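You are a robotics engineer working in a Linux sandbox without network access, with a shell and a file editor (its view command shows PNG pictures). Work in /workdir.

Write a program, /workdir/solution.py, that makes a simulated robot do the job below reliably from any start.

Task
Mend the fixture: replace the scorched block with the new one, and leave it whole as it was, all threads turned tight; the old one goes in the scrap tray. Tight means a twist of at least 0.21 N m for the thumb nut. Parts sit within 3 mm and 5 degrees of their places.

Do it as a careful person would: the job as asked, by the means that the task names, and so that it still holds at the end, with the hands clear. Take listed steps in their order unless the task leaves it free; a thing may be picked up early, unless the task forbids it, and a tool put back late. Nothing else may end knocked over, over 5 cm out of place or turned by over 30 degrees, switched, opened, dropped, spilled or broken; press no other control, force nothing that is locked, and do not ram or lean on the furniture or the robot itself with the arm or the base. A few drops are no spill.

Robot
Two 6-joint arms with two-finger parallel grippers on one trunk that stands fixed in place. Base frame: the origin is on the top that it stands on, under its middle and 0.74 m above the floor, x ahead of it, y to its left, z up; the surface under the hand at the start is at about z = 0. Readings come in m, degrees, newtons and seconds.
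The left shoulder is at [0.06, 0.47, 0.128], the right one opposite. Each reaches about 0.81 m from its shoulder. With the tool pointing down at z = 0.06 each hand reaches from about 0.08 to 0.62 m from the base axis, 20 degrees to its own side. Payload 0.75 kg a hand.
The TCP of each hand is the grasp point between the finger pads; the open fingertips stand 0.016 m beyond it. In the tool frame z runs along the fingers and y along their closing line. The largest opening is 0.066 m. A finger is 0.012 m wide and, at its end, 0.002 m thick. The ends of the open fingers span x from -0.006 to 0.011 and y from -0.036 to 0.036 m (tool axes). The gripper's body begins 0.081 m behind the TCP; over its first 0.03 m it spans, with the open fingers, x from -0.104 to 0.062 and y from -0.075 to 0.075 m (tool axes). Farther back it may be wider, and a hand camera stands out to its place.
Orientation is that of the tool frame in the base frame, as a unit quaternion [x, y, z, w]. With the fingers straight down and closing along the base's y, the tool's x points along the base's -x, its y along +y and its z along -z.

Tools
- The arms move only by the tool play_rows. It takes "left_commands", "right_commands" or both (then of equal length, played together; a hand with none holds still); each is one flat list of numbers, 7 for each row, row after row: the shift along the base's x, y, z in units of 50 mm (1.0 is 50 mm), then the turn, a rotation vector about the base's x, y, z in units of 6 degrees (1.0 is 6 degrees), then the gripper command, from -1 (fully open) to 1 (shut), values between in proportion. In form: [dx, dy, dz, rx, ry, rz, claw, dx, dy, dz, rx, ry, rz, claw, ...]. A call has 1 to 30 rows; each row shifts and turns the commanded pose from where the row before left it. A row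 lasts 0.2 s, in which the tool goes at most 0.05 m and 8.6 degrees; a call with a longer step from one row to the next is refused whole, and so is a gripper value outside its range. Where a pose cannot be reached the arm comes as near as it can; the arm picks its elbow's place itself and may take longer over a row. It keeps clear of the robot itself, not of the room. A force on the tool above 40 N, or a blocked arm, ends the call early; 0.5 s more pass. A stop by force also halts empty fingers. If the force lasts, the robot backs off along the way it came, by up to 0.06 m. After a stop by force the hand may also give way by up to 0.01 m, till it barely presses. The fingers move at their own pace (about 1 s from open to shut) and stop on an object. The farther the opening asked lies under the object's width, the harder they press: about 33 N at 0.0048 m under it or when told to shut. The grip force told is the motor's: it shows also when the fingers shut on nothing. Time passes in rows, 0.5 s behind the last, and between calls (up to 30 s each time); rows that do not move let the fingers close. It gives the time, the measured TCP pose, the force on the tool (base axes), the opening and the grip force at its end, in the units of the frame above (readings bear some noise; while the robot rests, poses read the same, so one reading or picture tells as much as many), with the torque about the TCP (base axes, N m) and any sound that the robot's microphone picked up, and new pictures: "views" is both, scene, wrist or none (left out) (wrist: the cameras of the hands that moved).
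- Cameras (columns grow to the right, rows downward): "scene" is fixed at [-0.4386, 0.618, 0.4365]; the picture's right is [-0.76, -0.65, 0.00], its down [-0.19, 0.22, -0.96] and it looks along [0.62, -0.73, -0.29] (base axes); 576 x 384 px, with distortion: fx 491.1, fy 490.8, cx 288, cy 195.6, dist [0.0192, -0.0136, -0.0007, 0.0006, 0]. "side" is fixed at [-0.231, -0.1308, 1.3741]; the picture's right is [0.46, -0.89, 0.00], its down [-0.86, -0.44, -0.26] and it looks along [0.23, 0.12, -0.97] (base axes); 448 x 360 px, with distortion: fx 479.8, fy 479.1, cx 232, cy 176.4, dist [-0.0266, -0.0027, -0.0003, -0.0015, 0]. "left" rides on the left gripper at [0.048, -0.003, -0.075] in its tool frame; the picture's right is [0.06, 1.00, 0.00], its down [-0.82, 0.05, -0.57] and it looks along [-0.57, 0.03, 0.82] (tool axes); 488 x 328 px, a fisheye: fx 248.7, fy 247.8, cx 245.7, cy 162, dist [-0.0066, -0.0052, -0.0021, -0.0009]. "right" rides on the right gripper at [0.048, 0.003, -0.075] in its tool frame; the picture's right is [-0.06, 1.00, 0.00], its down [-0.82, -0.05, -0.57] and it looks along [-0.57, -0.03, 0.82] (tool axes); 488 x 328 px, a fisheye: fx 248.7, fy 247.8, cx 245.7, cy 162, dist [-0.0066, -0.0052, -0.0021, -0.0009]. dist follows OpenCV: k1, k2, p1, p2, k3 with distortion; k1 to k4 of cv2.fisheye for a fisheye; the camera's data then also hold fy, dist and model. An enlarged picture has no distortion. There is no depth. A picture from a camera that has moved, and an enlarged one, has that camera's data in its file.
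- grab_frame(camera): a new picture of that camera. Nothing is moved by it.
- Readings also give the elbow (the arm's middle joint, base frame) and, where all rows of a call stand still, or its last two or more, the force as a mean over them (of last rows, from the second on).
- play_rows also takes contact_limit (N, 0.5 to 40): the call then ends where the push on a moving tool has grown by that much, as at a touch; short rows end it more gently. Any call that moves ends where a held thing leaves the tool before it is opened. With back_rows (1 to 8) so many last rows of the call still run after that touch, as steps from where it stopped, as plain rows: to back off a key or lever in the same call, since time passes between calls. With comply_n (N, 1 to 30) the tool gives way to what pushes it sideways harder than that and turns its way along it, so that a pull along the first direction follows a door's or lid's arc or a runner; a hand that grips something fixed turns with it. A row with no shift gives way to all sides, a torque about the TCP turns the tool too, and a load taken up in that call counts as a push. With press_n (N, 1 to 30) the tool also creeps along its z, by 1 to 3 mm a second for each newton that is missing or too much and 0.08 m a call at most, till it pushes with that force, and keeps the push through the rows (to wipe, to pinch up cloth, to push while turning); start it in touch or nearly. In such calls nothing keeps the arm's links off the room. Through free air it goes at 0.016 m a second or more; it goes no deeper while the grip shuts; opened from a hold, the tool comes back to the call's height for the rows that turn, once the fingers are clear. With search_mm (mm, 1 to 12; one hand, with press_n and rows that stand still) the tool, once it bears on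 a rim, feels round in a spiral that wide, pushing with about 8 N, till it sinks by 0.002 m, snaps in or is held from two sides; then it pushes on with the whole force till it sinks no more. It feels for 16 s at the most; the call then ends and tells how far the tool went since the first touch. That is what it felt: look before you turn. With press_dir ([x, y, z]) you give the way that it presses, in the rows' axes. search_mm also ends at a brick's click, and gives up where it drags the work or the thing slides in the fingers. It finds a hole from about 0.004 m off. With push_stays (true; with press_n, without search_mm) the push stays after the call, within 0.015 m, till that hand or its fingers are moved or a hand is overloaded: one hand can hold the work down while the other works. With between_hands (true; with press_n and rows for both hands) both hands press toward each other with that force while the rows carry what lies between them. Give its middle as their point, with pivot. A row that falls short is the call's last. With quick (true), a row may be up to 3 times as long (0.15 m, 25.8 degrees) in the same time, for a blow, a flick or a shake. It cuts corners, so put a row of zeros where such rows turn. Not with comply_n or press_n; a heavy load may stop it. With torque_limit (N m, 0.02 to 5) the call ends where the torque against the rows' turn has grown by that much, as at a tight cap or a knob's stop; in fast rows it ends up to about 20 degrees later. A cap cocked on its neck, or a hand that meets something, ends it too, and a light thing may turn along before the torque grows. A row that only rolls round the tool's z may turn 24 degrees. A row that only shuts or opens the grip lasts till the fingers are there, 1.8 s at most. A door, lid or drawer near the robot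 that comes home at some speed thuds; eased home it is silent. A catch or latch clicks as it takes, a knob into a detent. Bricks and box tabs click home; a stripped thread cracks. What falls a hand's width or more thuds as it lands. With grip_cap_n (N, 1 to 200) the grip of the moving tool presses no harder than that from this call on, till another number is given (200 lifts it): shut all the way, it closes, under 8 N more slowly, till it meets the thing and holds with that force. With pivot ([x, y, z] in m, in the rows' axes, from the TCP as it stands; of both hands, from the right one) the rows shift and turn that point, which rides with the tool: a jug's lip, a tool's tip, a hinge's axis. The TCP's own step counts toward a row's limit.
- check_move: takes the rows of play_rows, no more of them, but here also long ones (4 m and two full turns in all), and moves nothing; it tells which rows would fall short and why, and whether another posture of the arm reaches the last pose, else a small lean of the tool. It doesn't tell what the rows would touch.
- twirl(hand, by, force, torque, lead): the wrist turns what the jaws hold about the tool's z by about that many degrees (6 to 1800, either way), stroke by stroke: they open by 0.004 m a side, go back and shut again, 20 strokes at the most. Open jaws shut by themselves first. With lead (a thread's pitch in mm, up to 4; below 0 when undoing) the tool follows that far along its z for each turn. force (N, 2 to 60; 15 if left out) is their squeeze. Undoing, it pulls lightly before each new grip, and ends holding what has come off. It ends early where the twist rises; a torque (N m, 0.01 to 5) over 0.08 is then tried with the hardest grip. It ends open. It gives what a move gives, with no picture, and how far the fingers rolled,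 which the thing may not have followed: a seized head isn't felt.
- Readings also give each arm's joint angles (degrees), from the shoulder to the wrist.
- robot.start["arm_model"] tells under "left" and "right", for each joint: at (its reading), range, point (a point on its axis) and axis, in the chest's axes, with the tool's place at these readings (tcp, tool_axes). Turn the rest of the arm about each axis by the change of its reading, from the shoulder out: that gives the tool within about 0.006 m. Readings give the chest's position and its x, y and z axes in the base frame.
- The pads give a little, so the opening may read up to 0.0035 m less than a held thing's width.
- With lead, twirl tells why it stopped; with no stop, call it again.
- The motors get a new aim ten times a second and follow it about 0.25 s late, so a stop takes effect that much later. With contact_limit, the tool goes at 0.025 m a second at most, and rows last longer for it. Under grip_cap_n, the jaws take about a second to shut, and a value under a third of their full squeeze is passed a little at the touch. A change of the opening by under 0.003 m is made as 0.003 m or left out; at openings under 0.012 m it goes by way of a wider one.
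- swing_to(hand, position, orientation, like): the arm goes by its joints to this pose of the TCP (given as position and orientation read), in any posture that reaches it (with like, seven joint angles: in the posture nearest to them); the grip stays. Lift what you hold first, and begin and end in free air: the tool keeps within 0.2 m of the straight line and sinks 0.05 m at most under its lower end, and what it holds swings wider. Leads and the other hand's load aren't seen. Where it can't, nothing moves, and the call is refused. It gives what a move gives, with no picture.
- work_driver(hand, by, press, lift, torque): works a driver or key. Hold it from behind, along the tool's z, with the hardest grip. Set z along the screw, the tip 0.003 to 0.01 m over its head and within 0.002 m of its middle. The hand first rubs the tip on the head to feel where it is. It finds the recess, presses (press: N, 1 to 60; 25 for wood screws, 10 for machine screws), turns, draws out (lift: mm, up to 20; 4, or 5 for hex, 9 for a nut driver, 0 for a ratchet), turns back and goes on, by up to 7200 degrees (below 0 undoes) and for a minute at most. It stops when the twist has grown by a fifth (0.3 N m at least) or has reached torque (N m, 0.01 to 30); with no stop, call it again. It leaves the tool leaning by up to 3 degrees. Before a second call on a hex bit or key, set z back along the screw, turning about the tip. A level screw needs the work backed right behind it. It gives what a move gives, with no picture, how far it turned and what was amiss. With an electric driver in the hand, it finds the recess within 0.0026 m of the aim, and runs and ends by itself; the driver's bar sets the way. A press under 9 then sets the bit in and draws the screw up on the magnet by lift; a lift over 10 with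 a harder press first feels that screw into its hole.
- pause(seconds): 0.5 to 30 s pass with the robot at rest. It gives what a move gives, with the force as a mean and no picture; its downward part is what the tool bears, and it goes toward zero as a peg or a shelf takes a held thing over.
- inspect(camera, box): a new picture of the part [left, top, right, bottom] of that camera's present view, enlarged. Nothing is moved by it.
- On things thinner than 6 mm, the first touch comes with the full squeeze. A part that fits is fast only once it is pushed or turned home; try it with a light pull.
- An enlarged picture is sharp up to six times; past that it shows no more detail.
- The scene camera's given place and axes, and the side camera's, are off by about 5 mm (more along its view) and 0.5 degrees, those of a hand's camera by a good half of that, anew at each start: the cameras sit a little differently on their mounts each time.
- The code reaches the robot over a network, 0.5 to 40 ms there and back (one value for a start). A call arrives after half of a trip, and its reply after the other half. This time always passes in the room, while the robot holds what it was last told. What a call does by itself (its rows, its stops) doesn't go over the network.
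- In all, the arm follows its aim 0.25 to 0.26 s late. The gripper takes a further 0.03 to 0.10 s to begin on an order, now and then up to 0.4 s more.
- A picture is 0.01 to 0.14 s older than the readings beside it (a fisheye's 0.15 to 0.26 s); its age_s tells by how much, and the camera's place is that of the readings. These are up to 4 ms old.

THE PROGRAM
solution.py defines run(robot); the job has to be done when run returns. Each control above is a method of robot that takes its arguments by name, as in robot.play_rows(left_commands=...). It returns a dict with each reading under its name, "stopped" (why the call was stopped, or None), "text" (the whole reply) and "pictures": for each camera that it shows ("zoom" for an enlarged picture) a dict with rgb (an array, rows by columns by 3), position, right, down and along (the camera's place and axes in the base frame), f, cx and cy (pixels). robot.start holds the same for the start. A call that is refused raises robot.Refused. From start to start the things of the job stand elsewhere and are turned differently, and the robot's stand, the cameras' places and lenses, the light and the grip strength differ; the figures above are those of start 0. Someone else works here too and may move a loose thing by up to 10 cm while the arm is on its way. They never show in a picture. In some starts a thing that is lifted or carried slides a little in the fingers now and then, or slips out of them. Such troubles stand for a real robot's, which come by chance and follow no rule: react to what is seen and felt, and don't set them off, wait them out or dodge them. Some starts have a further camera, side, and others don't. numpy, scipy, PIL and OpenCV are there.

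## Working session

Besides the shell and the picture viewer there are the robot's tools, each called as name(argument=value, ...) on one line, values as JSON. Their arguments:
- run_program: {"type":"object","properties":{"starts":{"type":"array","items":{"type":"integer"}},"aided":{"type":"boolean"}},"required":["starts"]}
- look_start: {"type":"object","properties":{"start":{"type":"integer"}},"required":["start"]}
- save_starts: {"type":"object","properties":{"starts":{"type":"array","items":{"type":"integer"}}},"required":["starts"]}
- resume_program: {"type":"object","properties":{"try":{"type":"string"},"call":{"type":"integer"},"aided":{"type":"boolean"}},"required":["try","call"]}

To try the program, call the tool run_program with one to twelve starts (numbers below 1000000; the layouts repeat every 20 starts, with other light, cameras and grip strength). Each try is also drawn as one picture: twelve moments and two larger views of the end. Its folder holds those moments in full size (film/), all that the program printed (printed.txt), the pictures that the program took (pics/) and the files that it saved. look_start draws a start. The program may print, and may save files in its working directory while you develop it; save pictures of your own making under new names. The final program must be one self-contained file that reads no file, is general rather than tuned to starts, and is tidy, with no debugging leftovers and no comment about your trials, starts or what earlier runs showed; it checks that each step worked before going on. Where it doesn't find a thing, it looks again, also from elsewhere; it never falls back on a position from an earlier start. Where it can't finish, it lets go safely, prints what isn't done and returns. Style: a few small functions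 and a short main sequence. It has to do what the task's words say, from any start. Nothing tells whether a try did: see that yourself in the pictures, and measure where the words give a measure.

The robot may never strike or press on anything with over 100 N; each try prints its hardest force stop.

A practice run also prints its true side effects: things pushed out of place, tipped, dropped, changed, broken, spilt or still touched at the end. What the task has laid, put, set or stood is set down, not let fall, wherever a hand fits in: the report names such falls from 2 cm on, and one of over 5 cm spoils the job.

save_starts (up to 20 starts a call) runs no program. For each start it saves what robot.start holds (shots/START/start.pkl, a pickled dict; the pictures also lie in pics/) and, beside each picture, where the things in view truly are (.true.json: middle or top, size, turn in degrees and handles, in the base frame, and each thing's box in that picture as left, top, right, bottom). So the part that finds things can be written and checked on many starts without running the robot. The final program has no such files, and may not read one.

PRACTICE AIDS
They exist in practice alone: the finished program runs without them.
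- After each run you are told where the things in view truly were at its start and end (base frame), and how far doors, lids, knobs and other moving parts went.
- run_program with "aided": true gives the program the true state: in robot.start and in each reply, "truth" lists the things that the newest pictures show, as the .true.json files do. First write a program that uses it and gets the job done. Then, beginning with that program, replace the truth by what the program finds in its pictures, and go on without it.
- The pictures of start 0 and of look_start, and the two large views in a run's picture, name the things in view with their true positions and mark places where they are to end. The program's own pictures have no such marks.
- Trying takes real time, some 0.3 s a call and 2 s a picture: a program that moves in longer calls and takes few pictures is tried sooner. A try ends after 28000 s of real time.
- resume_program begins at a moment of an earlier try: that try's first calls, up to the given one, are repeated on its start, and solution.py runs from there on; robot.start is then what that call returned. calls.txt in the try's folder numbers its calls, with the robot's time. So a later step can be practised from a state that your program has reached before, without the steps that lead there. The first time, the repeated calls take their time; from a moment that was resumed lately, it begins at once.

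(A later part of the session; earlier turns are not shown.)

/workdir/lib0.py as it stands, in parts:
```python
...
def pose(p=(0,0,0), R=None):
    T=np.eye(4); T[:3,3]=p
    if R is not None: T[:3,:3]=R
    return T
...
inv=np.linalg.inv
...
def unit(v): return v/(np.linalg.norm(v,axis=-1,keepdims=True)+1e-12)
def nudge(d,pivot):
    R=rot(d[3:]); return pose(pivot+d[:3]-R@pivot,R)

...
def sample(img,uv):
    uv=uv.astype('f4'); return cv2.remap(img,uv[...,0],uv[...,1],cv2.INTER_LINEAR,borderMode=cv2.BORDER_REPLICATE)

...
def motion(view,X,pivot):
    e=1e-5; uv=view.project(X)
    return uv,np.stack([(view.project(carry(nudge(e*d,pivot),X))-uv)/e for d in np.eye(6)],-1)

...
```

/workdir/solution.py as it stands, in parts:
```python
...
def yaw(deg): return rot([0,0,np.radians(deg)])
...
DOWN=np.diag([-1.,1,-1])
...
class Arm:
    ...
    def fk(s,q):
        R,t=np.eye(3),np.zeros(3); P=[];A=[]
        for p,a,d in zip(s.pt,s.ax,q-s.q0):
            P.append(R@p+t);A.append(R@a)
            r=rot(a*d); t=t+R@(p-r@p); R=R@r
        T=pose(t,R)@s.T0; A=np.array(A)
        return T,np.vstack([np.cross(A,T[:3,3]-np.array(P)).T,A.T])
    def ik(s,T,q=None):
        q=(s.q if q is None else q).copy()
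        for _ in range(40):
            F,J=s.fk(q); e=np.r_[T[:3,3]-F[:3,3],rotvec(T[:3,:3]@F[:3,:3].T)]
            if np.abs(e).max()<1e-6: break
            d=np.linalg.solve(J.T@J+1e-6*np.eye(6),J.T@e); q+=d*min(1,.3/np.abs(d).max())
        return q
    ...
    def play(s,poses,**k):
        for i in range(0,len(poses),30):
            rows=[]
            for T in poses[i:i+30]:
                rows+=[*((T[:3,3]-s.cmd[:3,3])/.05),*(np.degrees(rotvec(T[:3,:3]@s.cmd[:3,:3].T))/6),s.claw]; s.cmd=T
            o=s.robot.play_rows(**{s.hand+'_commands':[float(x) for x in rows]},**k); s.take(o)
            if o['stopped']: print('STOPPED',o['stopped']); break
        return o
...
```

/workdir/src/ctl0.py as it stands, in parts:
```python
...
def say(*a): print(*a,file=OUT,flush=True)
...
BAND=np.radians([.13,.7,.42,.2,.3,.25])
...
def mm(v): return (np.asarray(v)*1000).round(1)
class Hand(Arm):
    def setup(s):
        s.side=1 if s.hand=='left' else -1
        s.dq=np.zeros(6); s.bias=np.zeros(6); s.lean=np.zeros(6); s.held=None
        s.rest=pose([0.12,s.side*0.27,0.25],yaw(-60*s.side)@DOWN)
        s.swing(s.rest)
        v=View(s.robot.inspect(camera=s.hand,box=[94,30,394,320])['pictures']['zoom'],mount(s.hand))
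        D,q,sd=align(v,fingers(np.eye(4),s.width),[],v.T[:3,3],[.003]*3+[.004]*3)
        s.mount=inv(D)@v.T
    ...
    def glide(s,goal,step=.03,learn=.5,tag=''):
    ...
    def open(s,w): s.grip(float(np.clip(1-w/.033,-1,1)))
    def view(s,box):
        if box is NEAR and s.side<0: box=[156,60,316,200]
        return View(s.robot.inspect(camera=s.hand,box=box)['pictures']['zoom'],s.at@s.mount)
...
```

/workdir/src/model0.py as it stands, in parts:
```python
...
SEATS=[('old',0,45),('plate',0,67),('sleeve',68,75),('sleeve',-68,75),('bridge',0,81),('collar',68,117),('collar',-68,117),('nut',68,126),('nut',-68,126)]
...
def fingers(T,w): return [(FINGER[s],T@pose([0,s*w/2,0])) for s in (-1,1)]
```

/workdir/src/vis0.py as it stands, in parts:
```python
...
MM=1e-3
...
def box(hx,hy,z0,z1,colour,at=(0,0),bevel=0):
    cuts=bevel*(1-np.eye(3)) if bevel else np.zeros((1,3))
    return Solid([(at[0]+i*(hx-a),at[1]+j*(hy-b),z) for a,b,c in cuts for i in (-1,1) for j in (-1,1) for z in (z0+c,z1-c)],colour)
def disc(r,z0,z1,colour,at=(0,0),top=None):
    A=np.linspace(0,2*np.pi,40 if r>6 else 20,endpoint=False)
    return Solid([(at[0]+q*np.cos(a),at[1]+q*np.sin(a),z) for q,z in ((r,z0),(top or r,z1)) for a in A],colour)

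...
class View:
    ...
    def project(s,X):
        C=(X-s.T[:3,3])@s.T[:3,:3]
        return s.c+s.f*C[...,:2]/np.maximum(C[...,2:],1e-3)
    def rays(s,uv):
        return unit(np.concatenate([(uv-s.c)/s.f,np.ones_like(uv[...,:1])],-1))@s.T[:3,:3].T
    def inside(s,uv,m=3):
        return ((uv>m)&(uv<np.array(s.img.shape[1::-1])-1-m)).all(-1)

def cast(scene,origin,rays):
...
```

```bash
cd /workdir && cat > src/model1.py <<'E'
PAR=dict(bx=65,by=100,bz=42,bb=4,dx=61,dy=96,dz=45,sx=52.5,sy=87.5,sr=3.2,sz=46,tx=15,ty=122,tz=3,tsy=112,tsr=4.3,tsz=5,
 fx=29,fy=41,fz=52,fix=25,fiy=37,pr=8.5,postr=4,postz=139,postt=3.0,postc=137,
 nx=28,ny=52,wx=16,wy=84,ox=13,oy=27,rx=18,ry=49.5,rw=2.5,rz=13,nh=5,
 slr=10,slh=5.2,brx=18,bry=84,brh=5,lx=11,ly=37,lr=4,lt=2.5,
 cr=12.5,ch=5.2,kr=15.8,kz=5,kt=17,hr=10,kh=5,
 blx=23,bly=35,blz=22,blb=1.0,px=9,py=11,pinr=1.6,scr=16)
def models(P):
    globals().update({'_'+k:v for k,v in P.items()})
    SIGNS=[(i,j) for i in (-1,1) for j in (-1,1)]
    DARK,STEEL,WHITE,GREEN=(88,88,96),(165,165,162),(215,215,210),(125,188,135)
    M={}
    M['base']=[box(_bx,_by,0,_bz,(105,150,165),bevel=_bb),box(_dx,_dy,42,_dz,(132,132,128))]
    for j in (-1,1):
        M['base']+=[box(_tx,(_ty-98)/2,0,_tz,(200,200,200),(0,j*(_ty+98)/2)),disc(_tsr,_tz,_tsz,(120,122,122),(0,j*_tsy)),
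            box(_fx,(_fy-_fiy)/2,45,_fz,DARK,(0,j*(_fy+_fiy)/2)),box((_fx-_fix)/2,_fy,45,_fz,DARK,(j*(_fx+_fix)/2,0)),
            disc(_pr,45,66.9,HIDDEN,(0,j*68)),disc(_postr,67,_postc,HIDDEN,(0,j*68)),disc(_postr,_postc,_postz-.1,(140,140,140),(0,j*68),_postt),disc(_postt,_postz-1,_postz,WHITE,(0,j*68))]
    M['plate']=[b for j in (-1,1) for b in (box((_nx-_ox)/2,_ny,0,8,GREEN,(j*(_nx+_ox)/2,0)),box(_wx,(_wy-_oy)/2,0,8,GREEN,(0,j*(_wy+_oy)/2)),
        box(_rx,_rw,8,_rz,DARK,(0,j*_ry)),disc(_nh,7,8.02,(70,115,80),(0,j*68)))]
    M['sleeve']=[disc(_slr,0,30,(50,90,170)),disc(_slh,29,30.02,(25,50,110))]
    M['bridge']=[box(_brx,_bry,24,36,WHITE)]+[disc(_lt,0,24,DARK,(i*_lx,j*_ly),_lr) for i,j in SIGNS]+[disc(_brh,35,36.02,(140,140,138),(0,j*68)) for j in (-1,1)]
    M['collar']=[disc(_cr,0,9,(200,200,195)),disc(_ch,8,9.02,(140,140,138))]
    M['nut']=[disc(_kr,_kz,_kt,(70,70,74)),disc(_hr,0,_kz,(170,140,60)),disc(_kh,16,_kt+.02,(35,35,35))]
    M['new']=[box(_blx,_bly,0,_blz,(228,225,195),bevel=_blb)]+[disc(_pinr,22,31,(175,160,110),(i*_px,j*_py),.4) for i in (-1,0,1) for j in range(-2,3)]
    M['old']=[box(_blx,_bly,0,_blz,(115,80,58),bevel=_blb),disc(_scr,21,22.1,(75,65,60))]
    return M
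E
sed -n '/^SEATS/,$p' src/model0.py >> src/model1.py
cat src/kin0.py src/vis0.py src/model1.py > lib1.py
cat > ov.py <<'E'
# draw all geometric visible edges as thin lines
from lib1 import *
import sys
def alledges(view,scene,spacing=5):
    Ms=[]
    for solids,T in scene:
        m=np.vstack([b.marks for b in solids]); w=m[:,:12].reshape(-1,4,3)@T[:3,:3].T; w[:,0]+=T[:3,3]; Ms.append(w)
    X,step,n1,n2=np.concatenate(Ms).transpose(1,0,2)
    eye=view.T[:3,3]; f1,f2=((eye-X)*n1).sum(1)>0,((eye-X)*n2).sum(1)>0
    uv=view.project(X); ok=((f1!=f2)|(f1&((n1*n2).sum(1)<.8)))&view.inside(uv); X,uv=X[ok],uv[ok]
    d,c=cast(scene,eye,view.rays(uv)); return uv[d>np.linalg.norm(X-eye,axis=1)-.3*MM]
def over(v,scene,k=2):
    im=cv2.resize(v.img[:,:,::-1].astype('u1'),None,fx=k,fy=k,interpolation=cv2.INTER_CUBIC)
    for p in alledges(v,scene): cv2.circle(im,tuple(int(x) for x in np.round(((p+.5)*k-.5)*8)),6,(0,0,255),-1,cv2.LINE_AA,3)
    return im
E
cat > ba0.py <<'E'
from ov import *
st,log=pickle.load(open('runs/006_start18/log.pkl','rb'))
calls=[None]+[l for l in log if l[2] is not None]
M=models(PAR)
views={}
for name,k,o in log:
    if name=='fit':
        parts=list(k['parts'])+([k['held']] if k['held'] else []); views[k['n']]=dict(k,parts=parts)
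    if name=='loc': views[k['n']]=dict(k,parts=k['parts']+[k['part']])
for n,k in views.items(): k['pic']=calls[n][2]['pictures']['zoom']; k['hand']=calls[n][1]['camera']
pickle.dump(views,open('tmp/views.pkl','wb'))
print(list(views))
ims=[]
for n in (311,317,320,215,166,266):
    k=views[n]; v=View(k['pic'],k['cam']); ims.append(over(v,[(M[a],T) for a,T in k['parts']]+fingers(k['tool'],k['w'])))
cv2.imwrite('tmp/m.png',cv2.resize(np.vstack([np.hstack(ims[:3]),np.hstack(ims[3:])]),None,fx=.68,fy=.68,interpolation=cv2.INTER_AREA))
E
python3 ba0.py
```

```text
[5, 6, 9, 10, 15, 62, 63, 69, 73, 74, 79, 85, 86, 88, 89, 95, 99, 100, 105, 153, 154, 161, 165, 166, 171, 177, 178, 180, 181, 188, 192, 197, 201, 203, 210, 214, 215, 220, 226, 227, 229, 230, 237, 241, 242, 247, 252, 253, 255, 256, 262, 266, 270, 276, 278, 284, 288, 293, 299, 301, 307, 310, 311, 313, 314, 316, 317, 319, 320, 322, 323, 325, 326]
```

View /workdir/tmp/m.png

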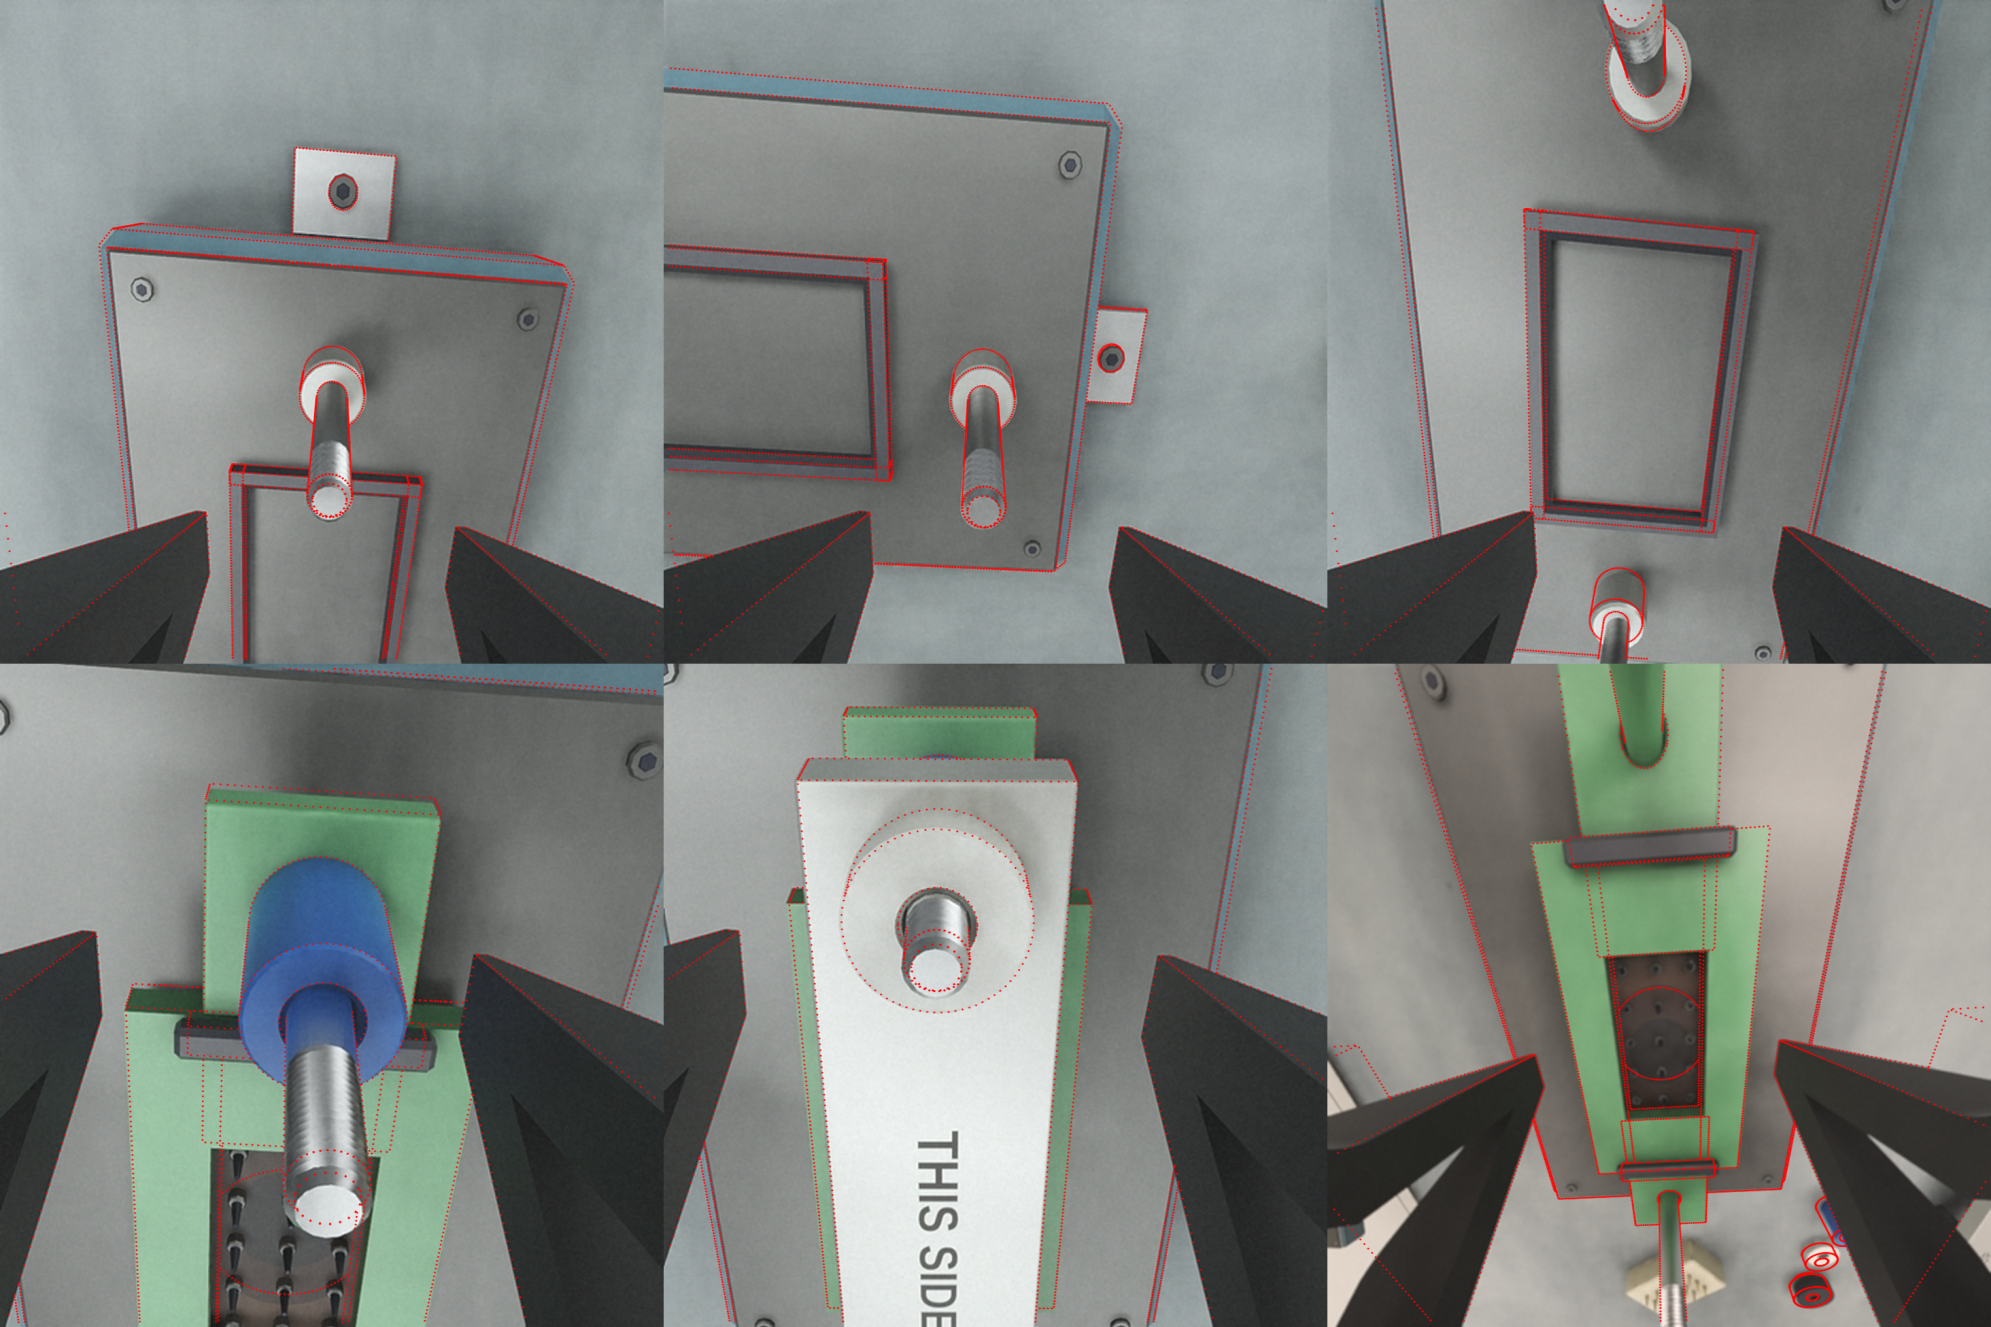

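```bash
cd /workdir && cat > ba1.py <<'E'
from ov import *
import json
views=pickle.load(open('tmp/views.pkl','rb'))
st,log=pickle.load(open('runs/006_start18/log.pkl','rb'))
WB={h:np.median(views[n]['pic']['rgb'][:250].reshape(-1,3),0) for h,n in (('left',5),('right',6))}
print(WB)
def geo(view,scene,spacing=3):
    Ms=[];I=[]
    for a,(solids,T) in enumerate(scene[:-2]):
        m=np.vstack([b.marks for b in solids]); w=m[:,:12].reshape(-1,4,3)@T[:3,:3].T; w[:,0]+=T[:3,3]; Ms.append(w)
        I.append(np.c_[np.full(len(m),a),np.concatenate([np.full(len(b.marks),i) for i,b in enumerate(solids)]),m[:,12:]])
    X,step,n1,n2=np.concatenate(Ms).transpose(1,0,2); I=np.vstack(I)
    eye=view.T[:3,3]; f1,f2=((eye-X)*n1).sum(1)>0,((eye-X)*n2).sum(1)>0
    uv=view.project(X); t=view.project(X+step)-uv
    ok=((f1!=f2)|(f1&((n1*n2).sum(1)<.6)))&view.inside(uv)
    k=np.flatnonzero(np.diff(np.cumsum(ok*np.linalg.norm(t,axis=1))//spacing,prepend=0))
    X,uv,n,I=X[k],uv[k],unit(t[k])[:,::-1]*[1,-1],I[k]
    d,c=cast(scene,eye,view.rays(np.vstack([uv,uv+1.8*n,uv-1.8*n,uv+.1*n,uv-.1*n]))); c=c.reshape(5,-1,3); jump=c[3]-c[4]
    clean=np.abs(c[1]-c[3]).sum(1)+np.abs(c[2]-c[4]).sum(1)<.4*np.abs(jump).sum(1)
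    ok=(d[:len(X)]>np.linalg.norm(X-eye,axis=1)-.3*MM)&(np.linalg.norm(jump,axis=1)>3)&clean
    return X[ok],n[ok],jump[ok],I[ok]
def anyedge(view,uv,n,jump,reach):
    s=np.arange(-reach-1,reach+1.1,.5); t=n[:,::-1]*[1,-1]
    prof=sum(sample(view.img,(uv+k*t)[:,None]+s[:,None]*n[:,None]) for k in (-1.5,-.5,.5,1.5))/4
    d=prof[:,3:]-prof[:,:-3]; ch=jump-jump.mean(1,keepdims=True); col=np.linalg.norm(ch,axis=1)>20
    g=np.where(col[:,None],2*(d*unit(ch)[:,None]).sum(2),np.linalg.norm(d,axis=2)); s=(s[3:]+s[:-3])/2
    peak=(g[:,1:-1]>=g[:,2:])&(g[:,1:-1]>g[:,:-2])
    k=(peak*np.minimum(g[:,1:-1],60)*np.exp(-1.*(s[1:-1]/reach)**2)).argmax(1)
    r=np.arange(len(k)); a,b,c=g[r,k],g[r,k+1],g[r,k+2]
    return s[k+1]+.25*np.clip((a-c)/(a-2*b+c-1e-6),-1,1),(peak[r,k]&(b>10))*np.minimum(b/40,1)
import lib1
def mods(P):
    M=models(P)
    for S in M.values():
        for i,b in enumerate(S):
            if np.isnan(b.colour[0]): b.colour=np.full(3,170.+5*i)
    return M
P=dict(PAR)
FIX='bz dz sx sy sr sz brx bry wy nx blx bly kt px py pinr lx ly lr lt hr blb scr'.split()
free=[k for k in P if k not in FIX]
use=[n for n in views if n not in (5,6,69,95,161,188,210,237,262,284,307)]
for n in use:
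    k=views[n]; k['parts']=[(a,T) for a,T in k['parts'] if T[2,3]>.03 or a=='base']; k['d']=np.zeros((len(k['parts']),6))
    k['T0']=[T for a,T in k['parts']]
    for i,(a,T) in enumerate(k['parts']):
        for kind,y,z in SEATS:
            S=pose([.27,.01+y*MM,z*MM])
            if kind==a and np.linalg.norm((S-T)[:3,3])<.004: k['T0'][i]=S
M0=mods(P); dC={}
for f in free:
    M1=mods({**P,f:P[f]+.01}); dC[f]={a:[(b1.corners-b0.corners)/.01 for b0,b1 in zip(M0[a],M1[a])] for a in M0}
DC={a:[np.stack([dC[f][a][i] for f in free],-1) for i in range(len(M0[a]))] for a in M0}
for it,reach in enumerate((5,4,3,3,2,2,2)):
    M=mods(P); HH=np.eye(len(free))/1.**2; gg=np.array([PAR[f]-P[f] for f in free])/1.**2; keep=[]; tot=[]
    for n in use:
        k=views[n]; v=View(k['pic'],k['cam']); v.img*=(WB[k['hand']].mean()/WB[k['hand']]).astype('f4')
        Ts=[nudge(d,T[:3,3])@T for d,T in zip(k['d'],k['T0'])]
        sc=[(M[a],T) for (a,_),T in zip(k['parts'],Ts)]+fingers(v.T@inv(k.setdefault('mnt',inv(k['tool'])@k['cam'])),k['w'])
        k['sc']=sc
        X,nn,jump,I=geo(v,sc); uv,J=motion(v,X,v.T[:3,3]); off,w0=anyedge(v,uv,nn,jump,reach)
        Ac=np.einsum('ni,nik->nk',nn,J); g3=Ac[:,:3]; m=len(Ts)
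        A=np.zeros((len(X),6+6*m)); A[:,:6]=Ac; B=np.zeros((len(X),len(free))); sig=[.01]*3+[.05]*3
        for a,T in enumerate(Ts):
            s=I[:,0]==a; kind=k['parts'][a][0]
            A[s,6+6*a:12+6*a]=np.c_[g3[s],np.cross(X[s]-T[:3,3],g3[s])]
            seated=k['T0'][a] is not k['parts'][a][1]
            sig+=[1e-7]*6 if kind=='base' else [4e-4,4e-4,2e-5 if n<20 else 6e-5,1e-4,1e-4,3e-3] if seated else [2e-3]*3+[5e-3]*3
        for j,(a,b,ia,ib,f) in enumerate(I):
            D=DC[k['parts'][int(a)][0]][int(b)]; B[j]=g3[j]@(D[int(ia)]*(1-f)+D[int(ib)]*f)
        sig=np.array(sig); pr=np.r_[np.zeros(6),k['d'].ravel()]; step=np.zeros(len(sig))
        for tol in np.geomspace(reach,reach/3,4):
            w=w0/(1+((off-A@step)/tol)**2)**2; H=A.T@(A*w[:,None])+np.diag(sig**-2); g=A.T@(w*off)-pr/sig**2; step=np.linalg.solve(H,g)
        C=A.T@(B*w[:,None]); K=np.linalg.solve(H,C); HH+=B.T@(B*w[:,None])-C.T@K; gg+=B.T@(w*off)-C.T@step
        keep.append((n,step,K)); tot.append(np.mean((np.abs(off-A@step)<.5)[w0>0]))
    dp=np.linalg.solve(HH,gg)
    for f,d in zip(free,dp): P[f]+=d
    for n,step,K in keep:
        s=step-K@dp; k=views[n]; k['cam']=inv(nudge(s[:6],k['cam'][:3,3]))@k['cam']; k['d']+=s[6:].reshape(-1,6)
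    print(it,np.mean(tot),{f:round(float(P[f]),2) for f in free},flush=True)
print({f:round(float(s),2) for f,s in zip(free,np.sqrt(np.diag(inv(HH))))})
pickle.dump((P,{n:dict(cam=views[n]['cam'],parts=[(a,T) for (a,_),(b,T) in zip(views[n]['parts'],views[n]['sc'])],mnt=views[n]['mnt']) for n in use}),open('tmp/ba.pkl','wb'))
for n in (9,73,99,165,192,214,266,288): print(n,[(a,(d[:3]*1000).round(1).tolist()) for (a,_),d in zip(views[n]['parts'],views[n]['d'])][1:])
ims=[over(View(views[n]['pic'],views[n]['cam']),views[n]['sc']) for n in (311,317,320,215,166,266)]
cv2.imwrite('tmp/m.png',cv2.resize(np.vstack([np.hstack(ims[:3]),np.hstack(ims[3:])]),None,fx=.68,fy=.68,interpolation=cv2.INTER_AREA))
E
time python3 ba1.py
```

```text
{'left': array([163., 172., 172.]), 'right': array([186., 174., 168.])}
0 0.6221434328890677 {'bx': 64.78, 'by': 99.78, 'bb': 4.29, 'dx': 60.78, 'dy': 95.87, 'tx': 14.65, 'ty': 121.53, 'tz': 3.78, 'tsy': 111.92, 'tsr': 4.33, 'tsz': 5.61, 'fx': 28.96, 'fy': 40.84, 'fz': 52.61, 'fix': 25.19, 'fiy': 37.12, 'pr': 8.5, 'postr': 3.99, 'postz': 139.26, 'postt': 3.03, 'postc': 137.26, 'ny': 52.1, 'wx': 15.98, 'ox': 13.51, 'oy': 26.92, 'rx': 19.36, 'ry': 49.44, 'rw': 2.57, 'rz': 12.25, 'nh': 5.0, 'slr': 9.94, 'slh': 5.21, 'brh': 4.97, 'cr': 12.47, 'ch': 5.18, 'kr': 15.65, 'kz': 4.89, 'kh': 5.14, 'blz': 22.29}
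1 0.7254880393804752 {'bx': 64.76, 'by': 99.7, 'bb': 4.57, 'dx': 60.72, 'dy': 95.74, 'tx': 14.63, 'ty': 121.41, 'tz': 3.55, 'tsy': 111.82, 'tsr': 4.33, 'tsz': 5.35, 'fx': 28.96, 'fy': 40.85, 'fz': 52.68, 'fix': 25.32, 'fiy': 37.24, 'pr': 8.53, 'postr': 3.99, 'postz': 139.49, 'postt': 3.04, 'postc': 137.55, 'ny': 52.12, 'wx': 15.98, 'ox': 13.84, 'oy': 26.92, 'rx': 19.6, 'ry': 49.4, 'rw': 2.66, 'rz': 11.95, 'nh': 5.0, 'slr': 9.93, 'slh': 5.22, 'brh': 4.95, 'cr': 12.46, 'ch': 5.19, 'kr': 15.58, 'kz': 4.84, 'kh': 5.19, 'blz': 22.33}
2 0.7749055471487354 {'bx': 64.75, 'by': 99.7, 'bb': 4.68, 'dx': 60.69, 'dy': 95.71, 'tx': 14.64, 'ty': 121.41, 'tz': 3.38, 'tsy': 111.82, 'tsr': 4.34, 'tsz': 5.14, 'fx': 28.97, 'fy': 40.91, 'fz': 52.53, 'fix': 25.33, 'fiy': 37.29, 'pr': 8.59, 'postr': 4.0, 'postz': 139.51, 'postt': 3.04, 'postc': 137.66, 'ny': 52.13, 'wx': 15.97, 'ox': 14.12, 'oy': 26.93, 'rx': 19.7, 'ry': 49.4, 'rw': 2.68, 'rz': 11.88, 'nh': 5.0, 'slr': 9.94, 'slh': 5.22, 'brh': 4.95, 'cr': 12.46, 'ch': 5.19, 'kr': 15.55, 'kz': 4.83, 'kh': 5.19, 'blz': 22.3}
3 0.7850017377455201 {'bx': 64.77, 'by': 99.73, 'bb': 4.75, 'dx': 60.69, 'dy': 95.72, 'tx': 14.64, 'ty': 121.44, 'tz': 3.33, 'tsy': 111.84, 'tsr': 4.34, 'tsz': 5.07, 'fx': 28.98, 'fy': 40.94, 'fz': 52.47, 'fix': 25.34, 'fiy': 37.32, 'pr': 8.67, 'postr': 4.0, 'postz': 139.53, 'postt': 3.04, 'postc': 137.76, 'ny': 52.13, 'wx': 15.98, 'ox': 14.28, 'oy': 26.92, 'rx': 19.79, 'ry': 49.39, 'rw': 2.69, 'rz': 11.86, 'nh': 5.01, 'slr': 9.94, 'slh': 5.23, 'brh': 4.94, 'cr': 12.47, 'ch': 5.2, 'kr': 15.54, 'kz': 4.86, 'kh': 5.19, 'blz': 22.28}
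4 0.8118894031745129 {'bx': 64.77, 'by': 99.74, 'bb': 4.8, 'dx': 60.69, 'dy': 95.72, 'tx': 14.64, 'ty': 121.44, 'tz': 3.34, 'tsy': 111.84, 'tsr': 4.34, 'tsz': 5.12, 'fx': 28.98, 'fy': 40.97, 'fz': 52.44, 'fix': 25.33, 'fiy': 37.33, 'pr': 8.75, 'postr': 4.0, 'postz': 139.49, 'postt': 3.04, 'postc': 137.75, 'ny': 52.13, 'wx': 15.98, 'ox': 14.35, 'oy': 26.93, 'rx': 19.83, 'ry': 49.39, 'rw': 2.7, 'rz': 11.86, 'nh': 5.01, 'slr': 9.94, 'slh': 5.23, 'brh': 4.94, 'cr': 12.47, 'ch': 5.19, 'kr': 15.53, 'kz': 4.88, 'kh': 5.19, 'blz': 22.22}
5 0.8168954365776162 {'bx': 64.77, 'by': 99.76, 'bb': 4.83, 'dx': 60.7, 'dy': 95.73, 'tx': 14.64, 'ty': 121.46, 'tz': 3.35, 'tsy': 111.85, 'tsr': 4.34, 'tsz': 5.12, 'fx': 28.99, 'fy': 40.99, 'fz': 52.43, 'fix': 25.33, 'fiy': 37.33, 'pr': 8.81, 'postr': 4.0, 'postz': 139.47, 'postt': 3.04, 'postc': 137.77, 'ny': 52.14, 'wx': 15.98, 'ox': 14.38, 'oy': 26.94, 'rx': 19.87, 'ry': 49.39, 'rw': 2.7, 'rz': 11.87, 'nh': 5.01, 'slr': 9.94, 'slh': 5.23, 'brh': 4.93, 'cr': 12.48, 'ch': 5.18, 'kr': 15.52, 'kz': 4.92, 'kh': 5.19, 'blz': 22.21}
6 0.818920382542946 {'bx': 64.78, 'by': 99.77, 'bb': 4.85, 'dx': 60.7, 'dy': 95.74, 'tx': 14.64, 'ty': 121.46, 'tz': 3.37, 'tsy': 111.86, 'tsr': 4.34, 'tsz': 5.16, 'fx': 28.99, 'fy': 40.99, 'fz': 52.44, 'fix': 25.34, 'fiy': 37.33, 'pr': 8.85, 'postr': 3.99, 'postz': 139.46, 'postt': 3.03, 'postc': 137.78, 'ny': 52.14, 'wx': 15.98, 'ox': 14.39, 'oy': 26.95, 'rx': 19.88, 'ry': 49.39, 'rw': 2.7, 'rz': 11.88, 'nh': 5.0, 'slr': 9.94, 'slh': 5.23, 'brh': 4.94, 'cr': 12.48, 'ch': 5.18, 'kr': 15.52, 'kz': 4.93, 'kh': 5.19, 'blz': 22.22}
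{'bx': 0.02, 'by': 0.03, 'bb': 0.06, 'dx': 0.02, 'dy': 0.03, 'tx': 0.03, 'ty': 0.05, 'tz': 0.24, 'tsy': 0.05, 'tsr': 0.03, 'tsz': 0.4, 'fx': 0.02, 'fy': 0.02, 'fz': 0.06, 'fix': 0.02, 'fiy': 0.02, 'pr': 0.02, 'postr': 0.01, 'postz': 0.09, 'postt': 0.01, 'postc': 0.07, 'ny': 0.02, 'wx': 0.01, 'ox': 0.01, 'oy': 0.03, 'rx': 0.04, 'ry': 0.02, 'rw': 0.01, 'rz': 0.04, 'nh': 0.02, 'slr': 0.01, 'slh': 0.02, 'brh': 0.03, 'cr': 0.01, 'ch': 0.02, 'kr': 0.02, 'kz': 0.09, 'kh': 0.02, 'blz': 0.13}
9 [('old', [0.0, 0.0, 0.0]), ('plate', [-0.0, 0.1, 0.0]), ('sleeve', [0.0, 0.0, 0.0]), ('sleeve', [0.0, 0.0, 0.0]), ('bridge', [0.1, -0.0, 0.0]), ('collar', [0.0, 0.2, 0.0]), ('collar', [-0.0, -0.0, -0.0]), ('nut', [-0.1, 0.0, -0.0]), ('nut', [-0.0, -0.1, -0.0])]
73 [('old', [0.0, 0.0, 0.0]), ('plate', [0.2, 0.2, 0.0]), ('sleeve', [0.0, 0.0, 0.0]), ('sleeve', [-0.0, -0.0, -0.0]), ('bridge', [0.3, 0.3, 0.0]), ('collar', [0.0, 0.2, 0.0]), ('collar', [0.3, 0.3, 0.0]), ('nut', [-0.0, -0.2, -0.0])]
99 [('old', [0.0, 0.0, 0.0]), ('plate', [-0.1, -0.2, 0.0]), ('sleeve', [-0.0, 0.1, -0.0]), ('sleeve', [0.0, 0.0, 0.0]), ('bridge', [-0.0, 0.0, -0.0]), ('collar', [-0.0, 0.1, -0.0]), ('nut', [0.0, -0.2, 0.0])]
165 [('old', [0.0, 0.0, 0.0]), ('plate', [-0.1, -0.1, 0.0]), ('sleeve', [0.0, 0.0, -0.0]), ('sleeve', [0.0, 0.0, 0.0]), ('bridge', [-0.1, 0.1, -0.0]), ('collar', [-0.1, 0.3, -0.0])]
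192 [('old', [0.0, 0.0, 0.0]), ('plate', [-0.1, -0.1, 0.0]), ('sleeve', [0.0, 0.0, 0.0]), ('sleeve', [0.0, 0.0, 0.0]), ('bridge', [-0.0, 0.0, -0.0])]
214 [('old', [0.0, 0.0, 0.0]), ('plate', [-0.2, -0.0, 0.0]), ('sleeve', [0.3, 0.2, -0.0]), ('sleeve', [0.2, 0.1, -0.0])]
266 [('old', [0.0, -0.0, -0.0]), ('plate', [-0.2, 0.2, 0.0])]
288 [('old', [0.1, 0.2, -0.0])]
real	0m35.204s
user	0m56.444s
sys	0m1.692s
```

View /workdir/tmp/m.png

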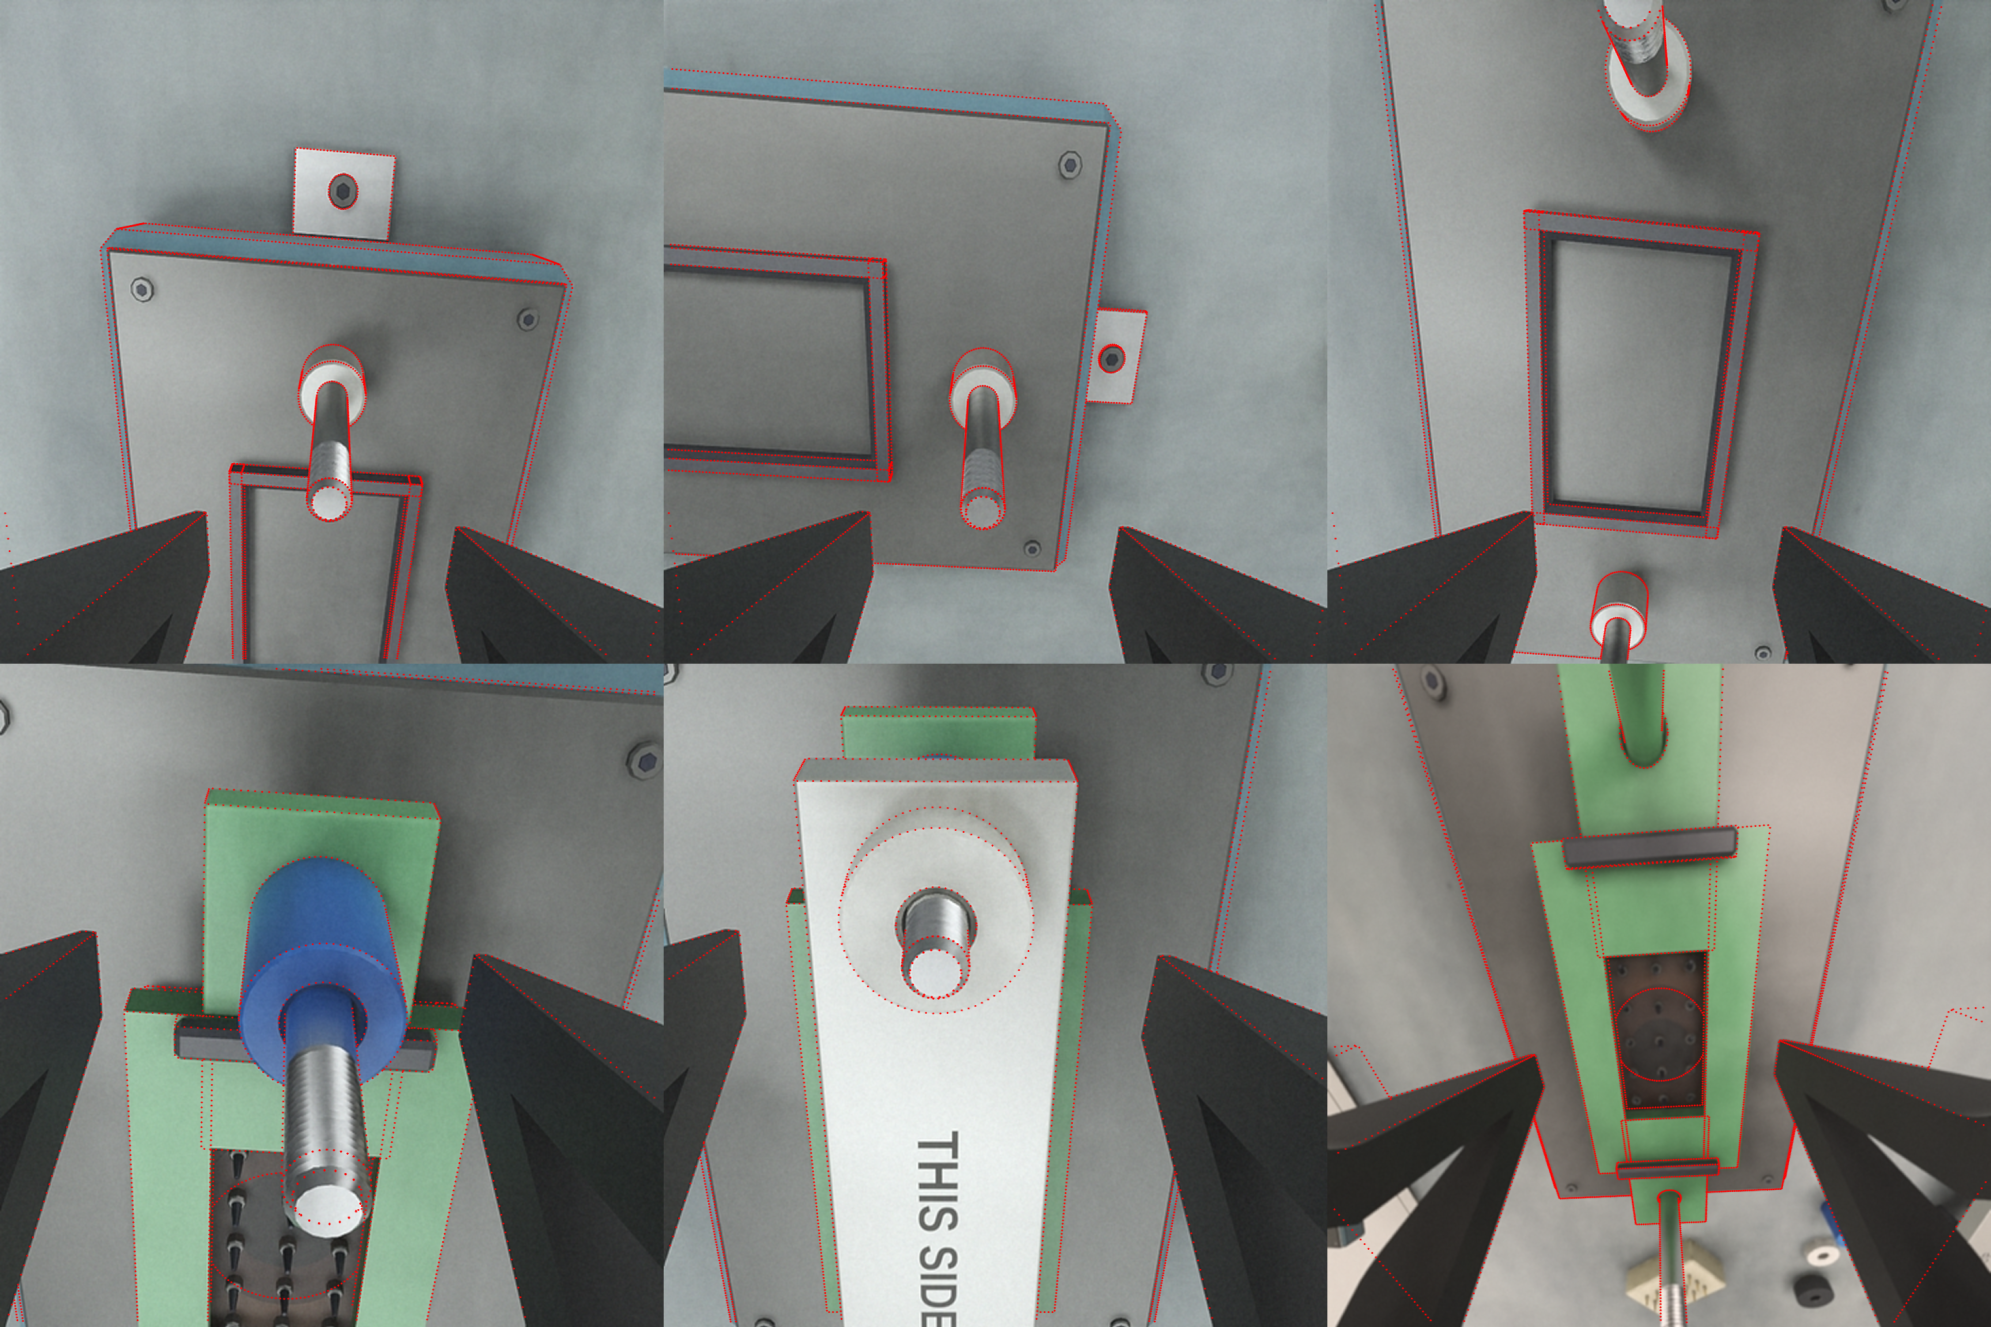

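```bash
cd /workdir && cat > src/exp4.py <<'E'
def main(robot):
    t0=time.time()
    rng=np.random.default_rng(int(robot.start['left_position'][0]*1e4))
    A=Hand(robot,'left'); B=Hand(robot,'right'); B.setup(); A.setup()
    rec=[]
    for c in ((.17,.1,.2),(.27,-.02,.2)):
        G0=pose(c,yaw(-90)@DOWN); A.glide(G0)
        for mode in ((1.6,.6,8,1),(2.2,.6,12,1),(1.5,.5,6,2),(3,.5,16,1)):
            for rep in range(5):
                G=pose(rng.uniform(-.003,.003,3))@G0; q=A.ik(G); a0,a1,n,w=mode
                P=[A.fk(q+BAND*a*(-1)**i)[0] for i,a in enumerate(np.linspace(a0,a1,n)) for _ in range(w)]
                t=A.o['t']; A.play(P+[G])
                say(mode,'%.1f'%(A.o['t']-t),np.degrees(A.q-q).round(2),mm((A.T-G)[:3,3]),A.force)
    print('real',time.time()-t0,A.o['t'])
E
cat lib1.py src/ctl0.py src/exp4.py > solution.py
```

```text
(no output)
```

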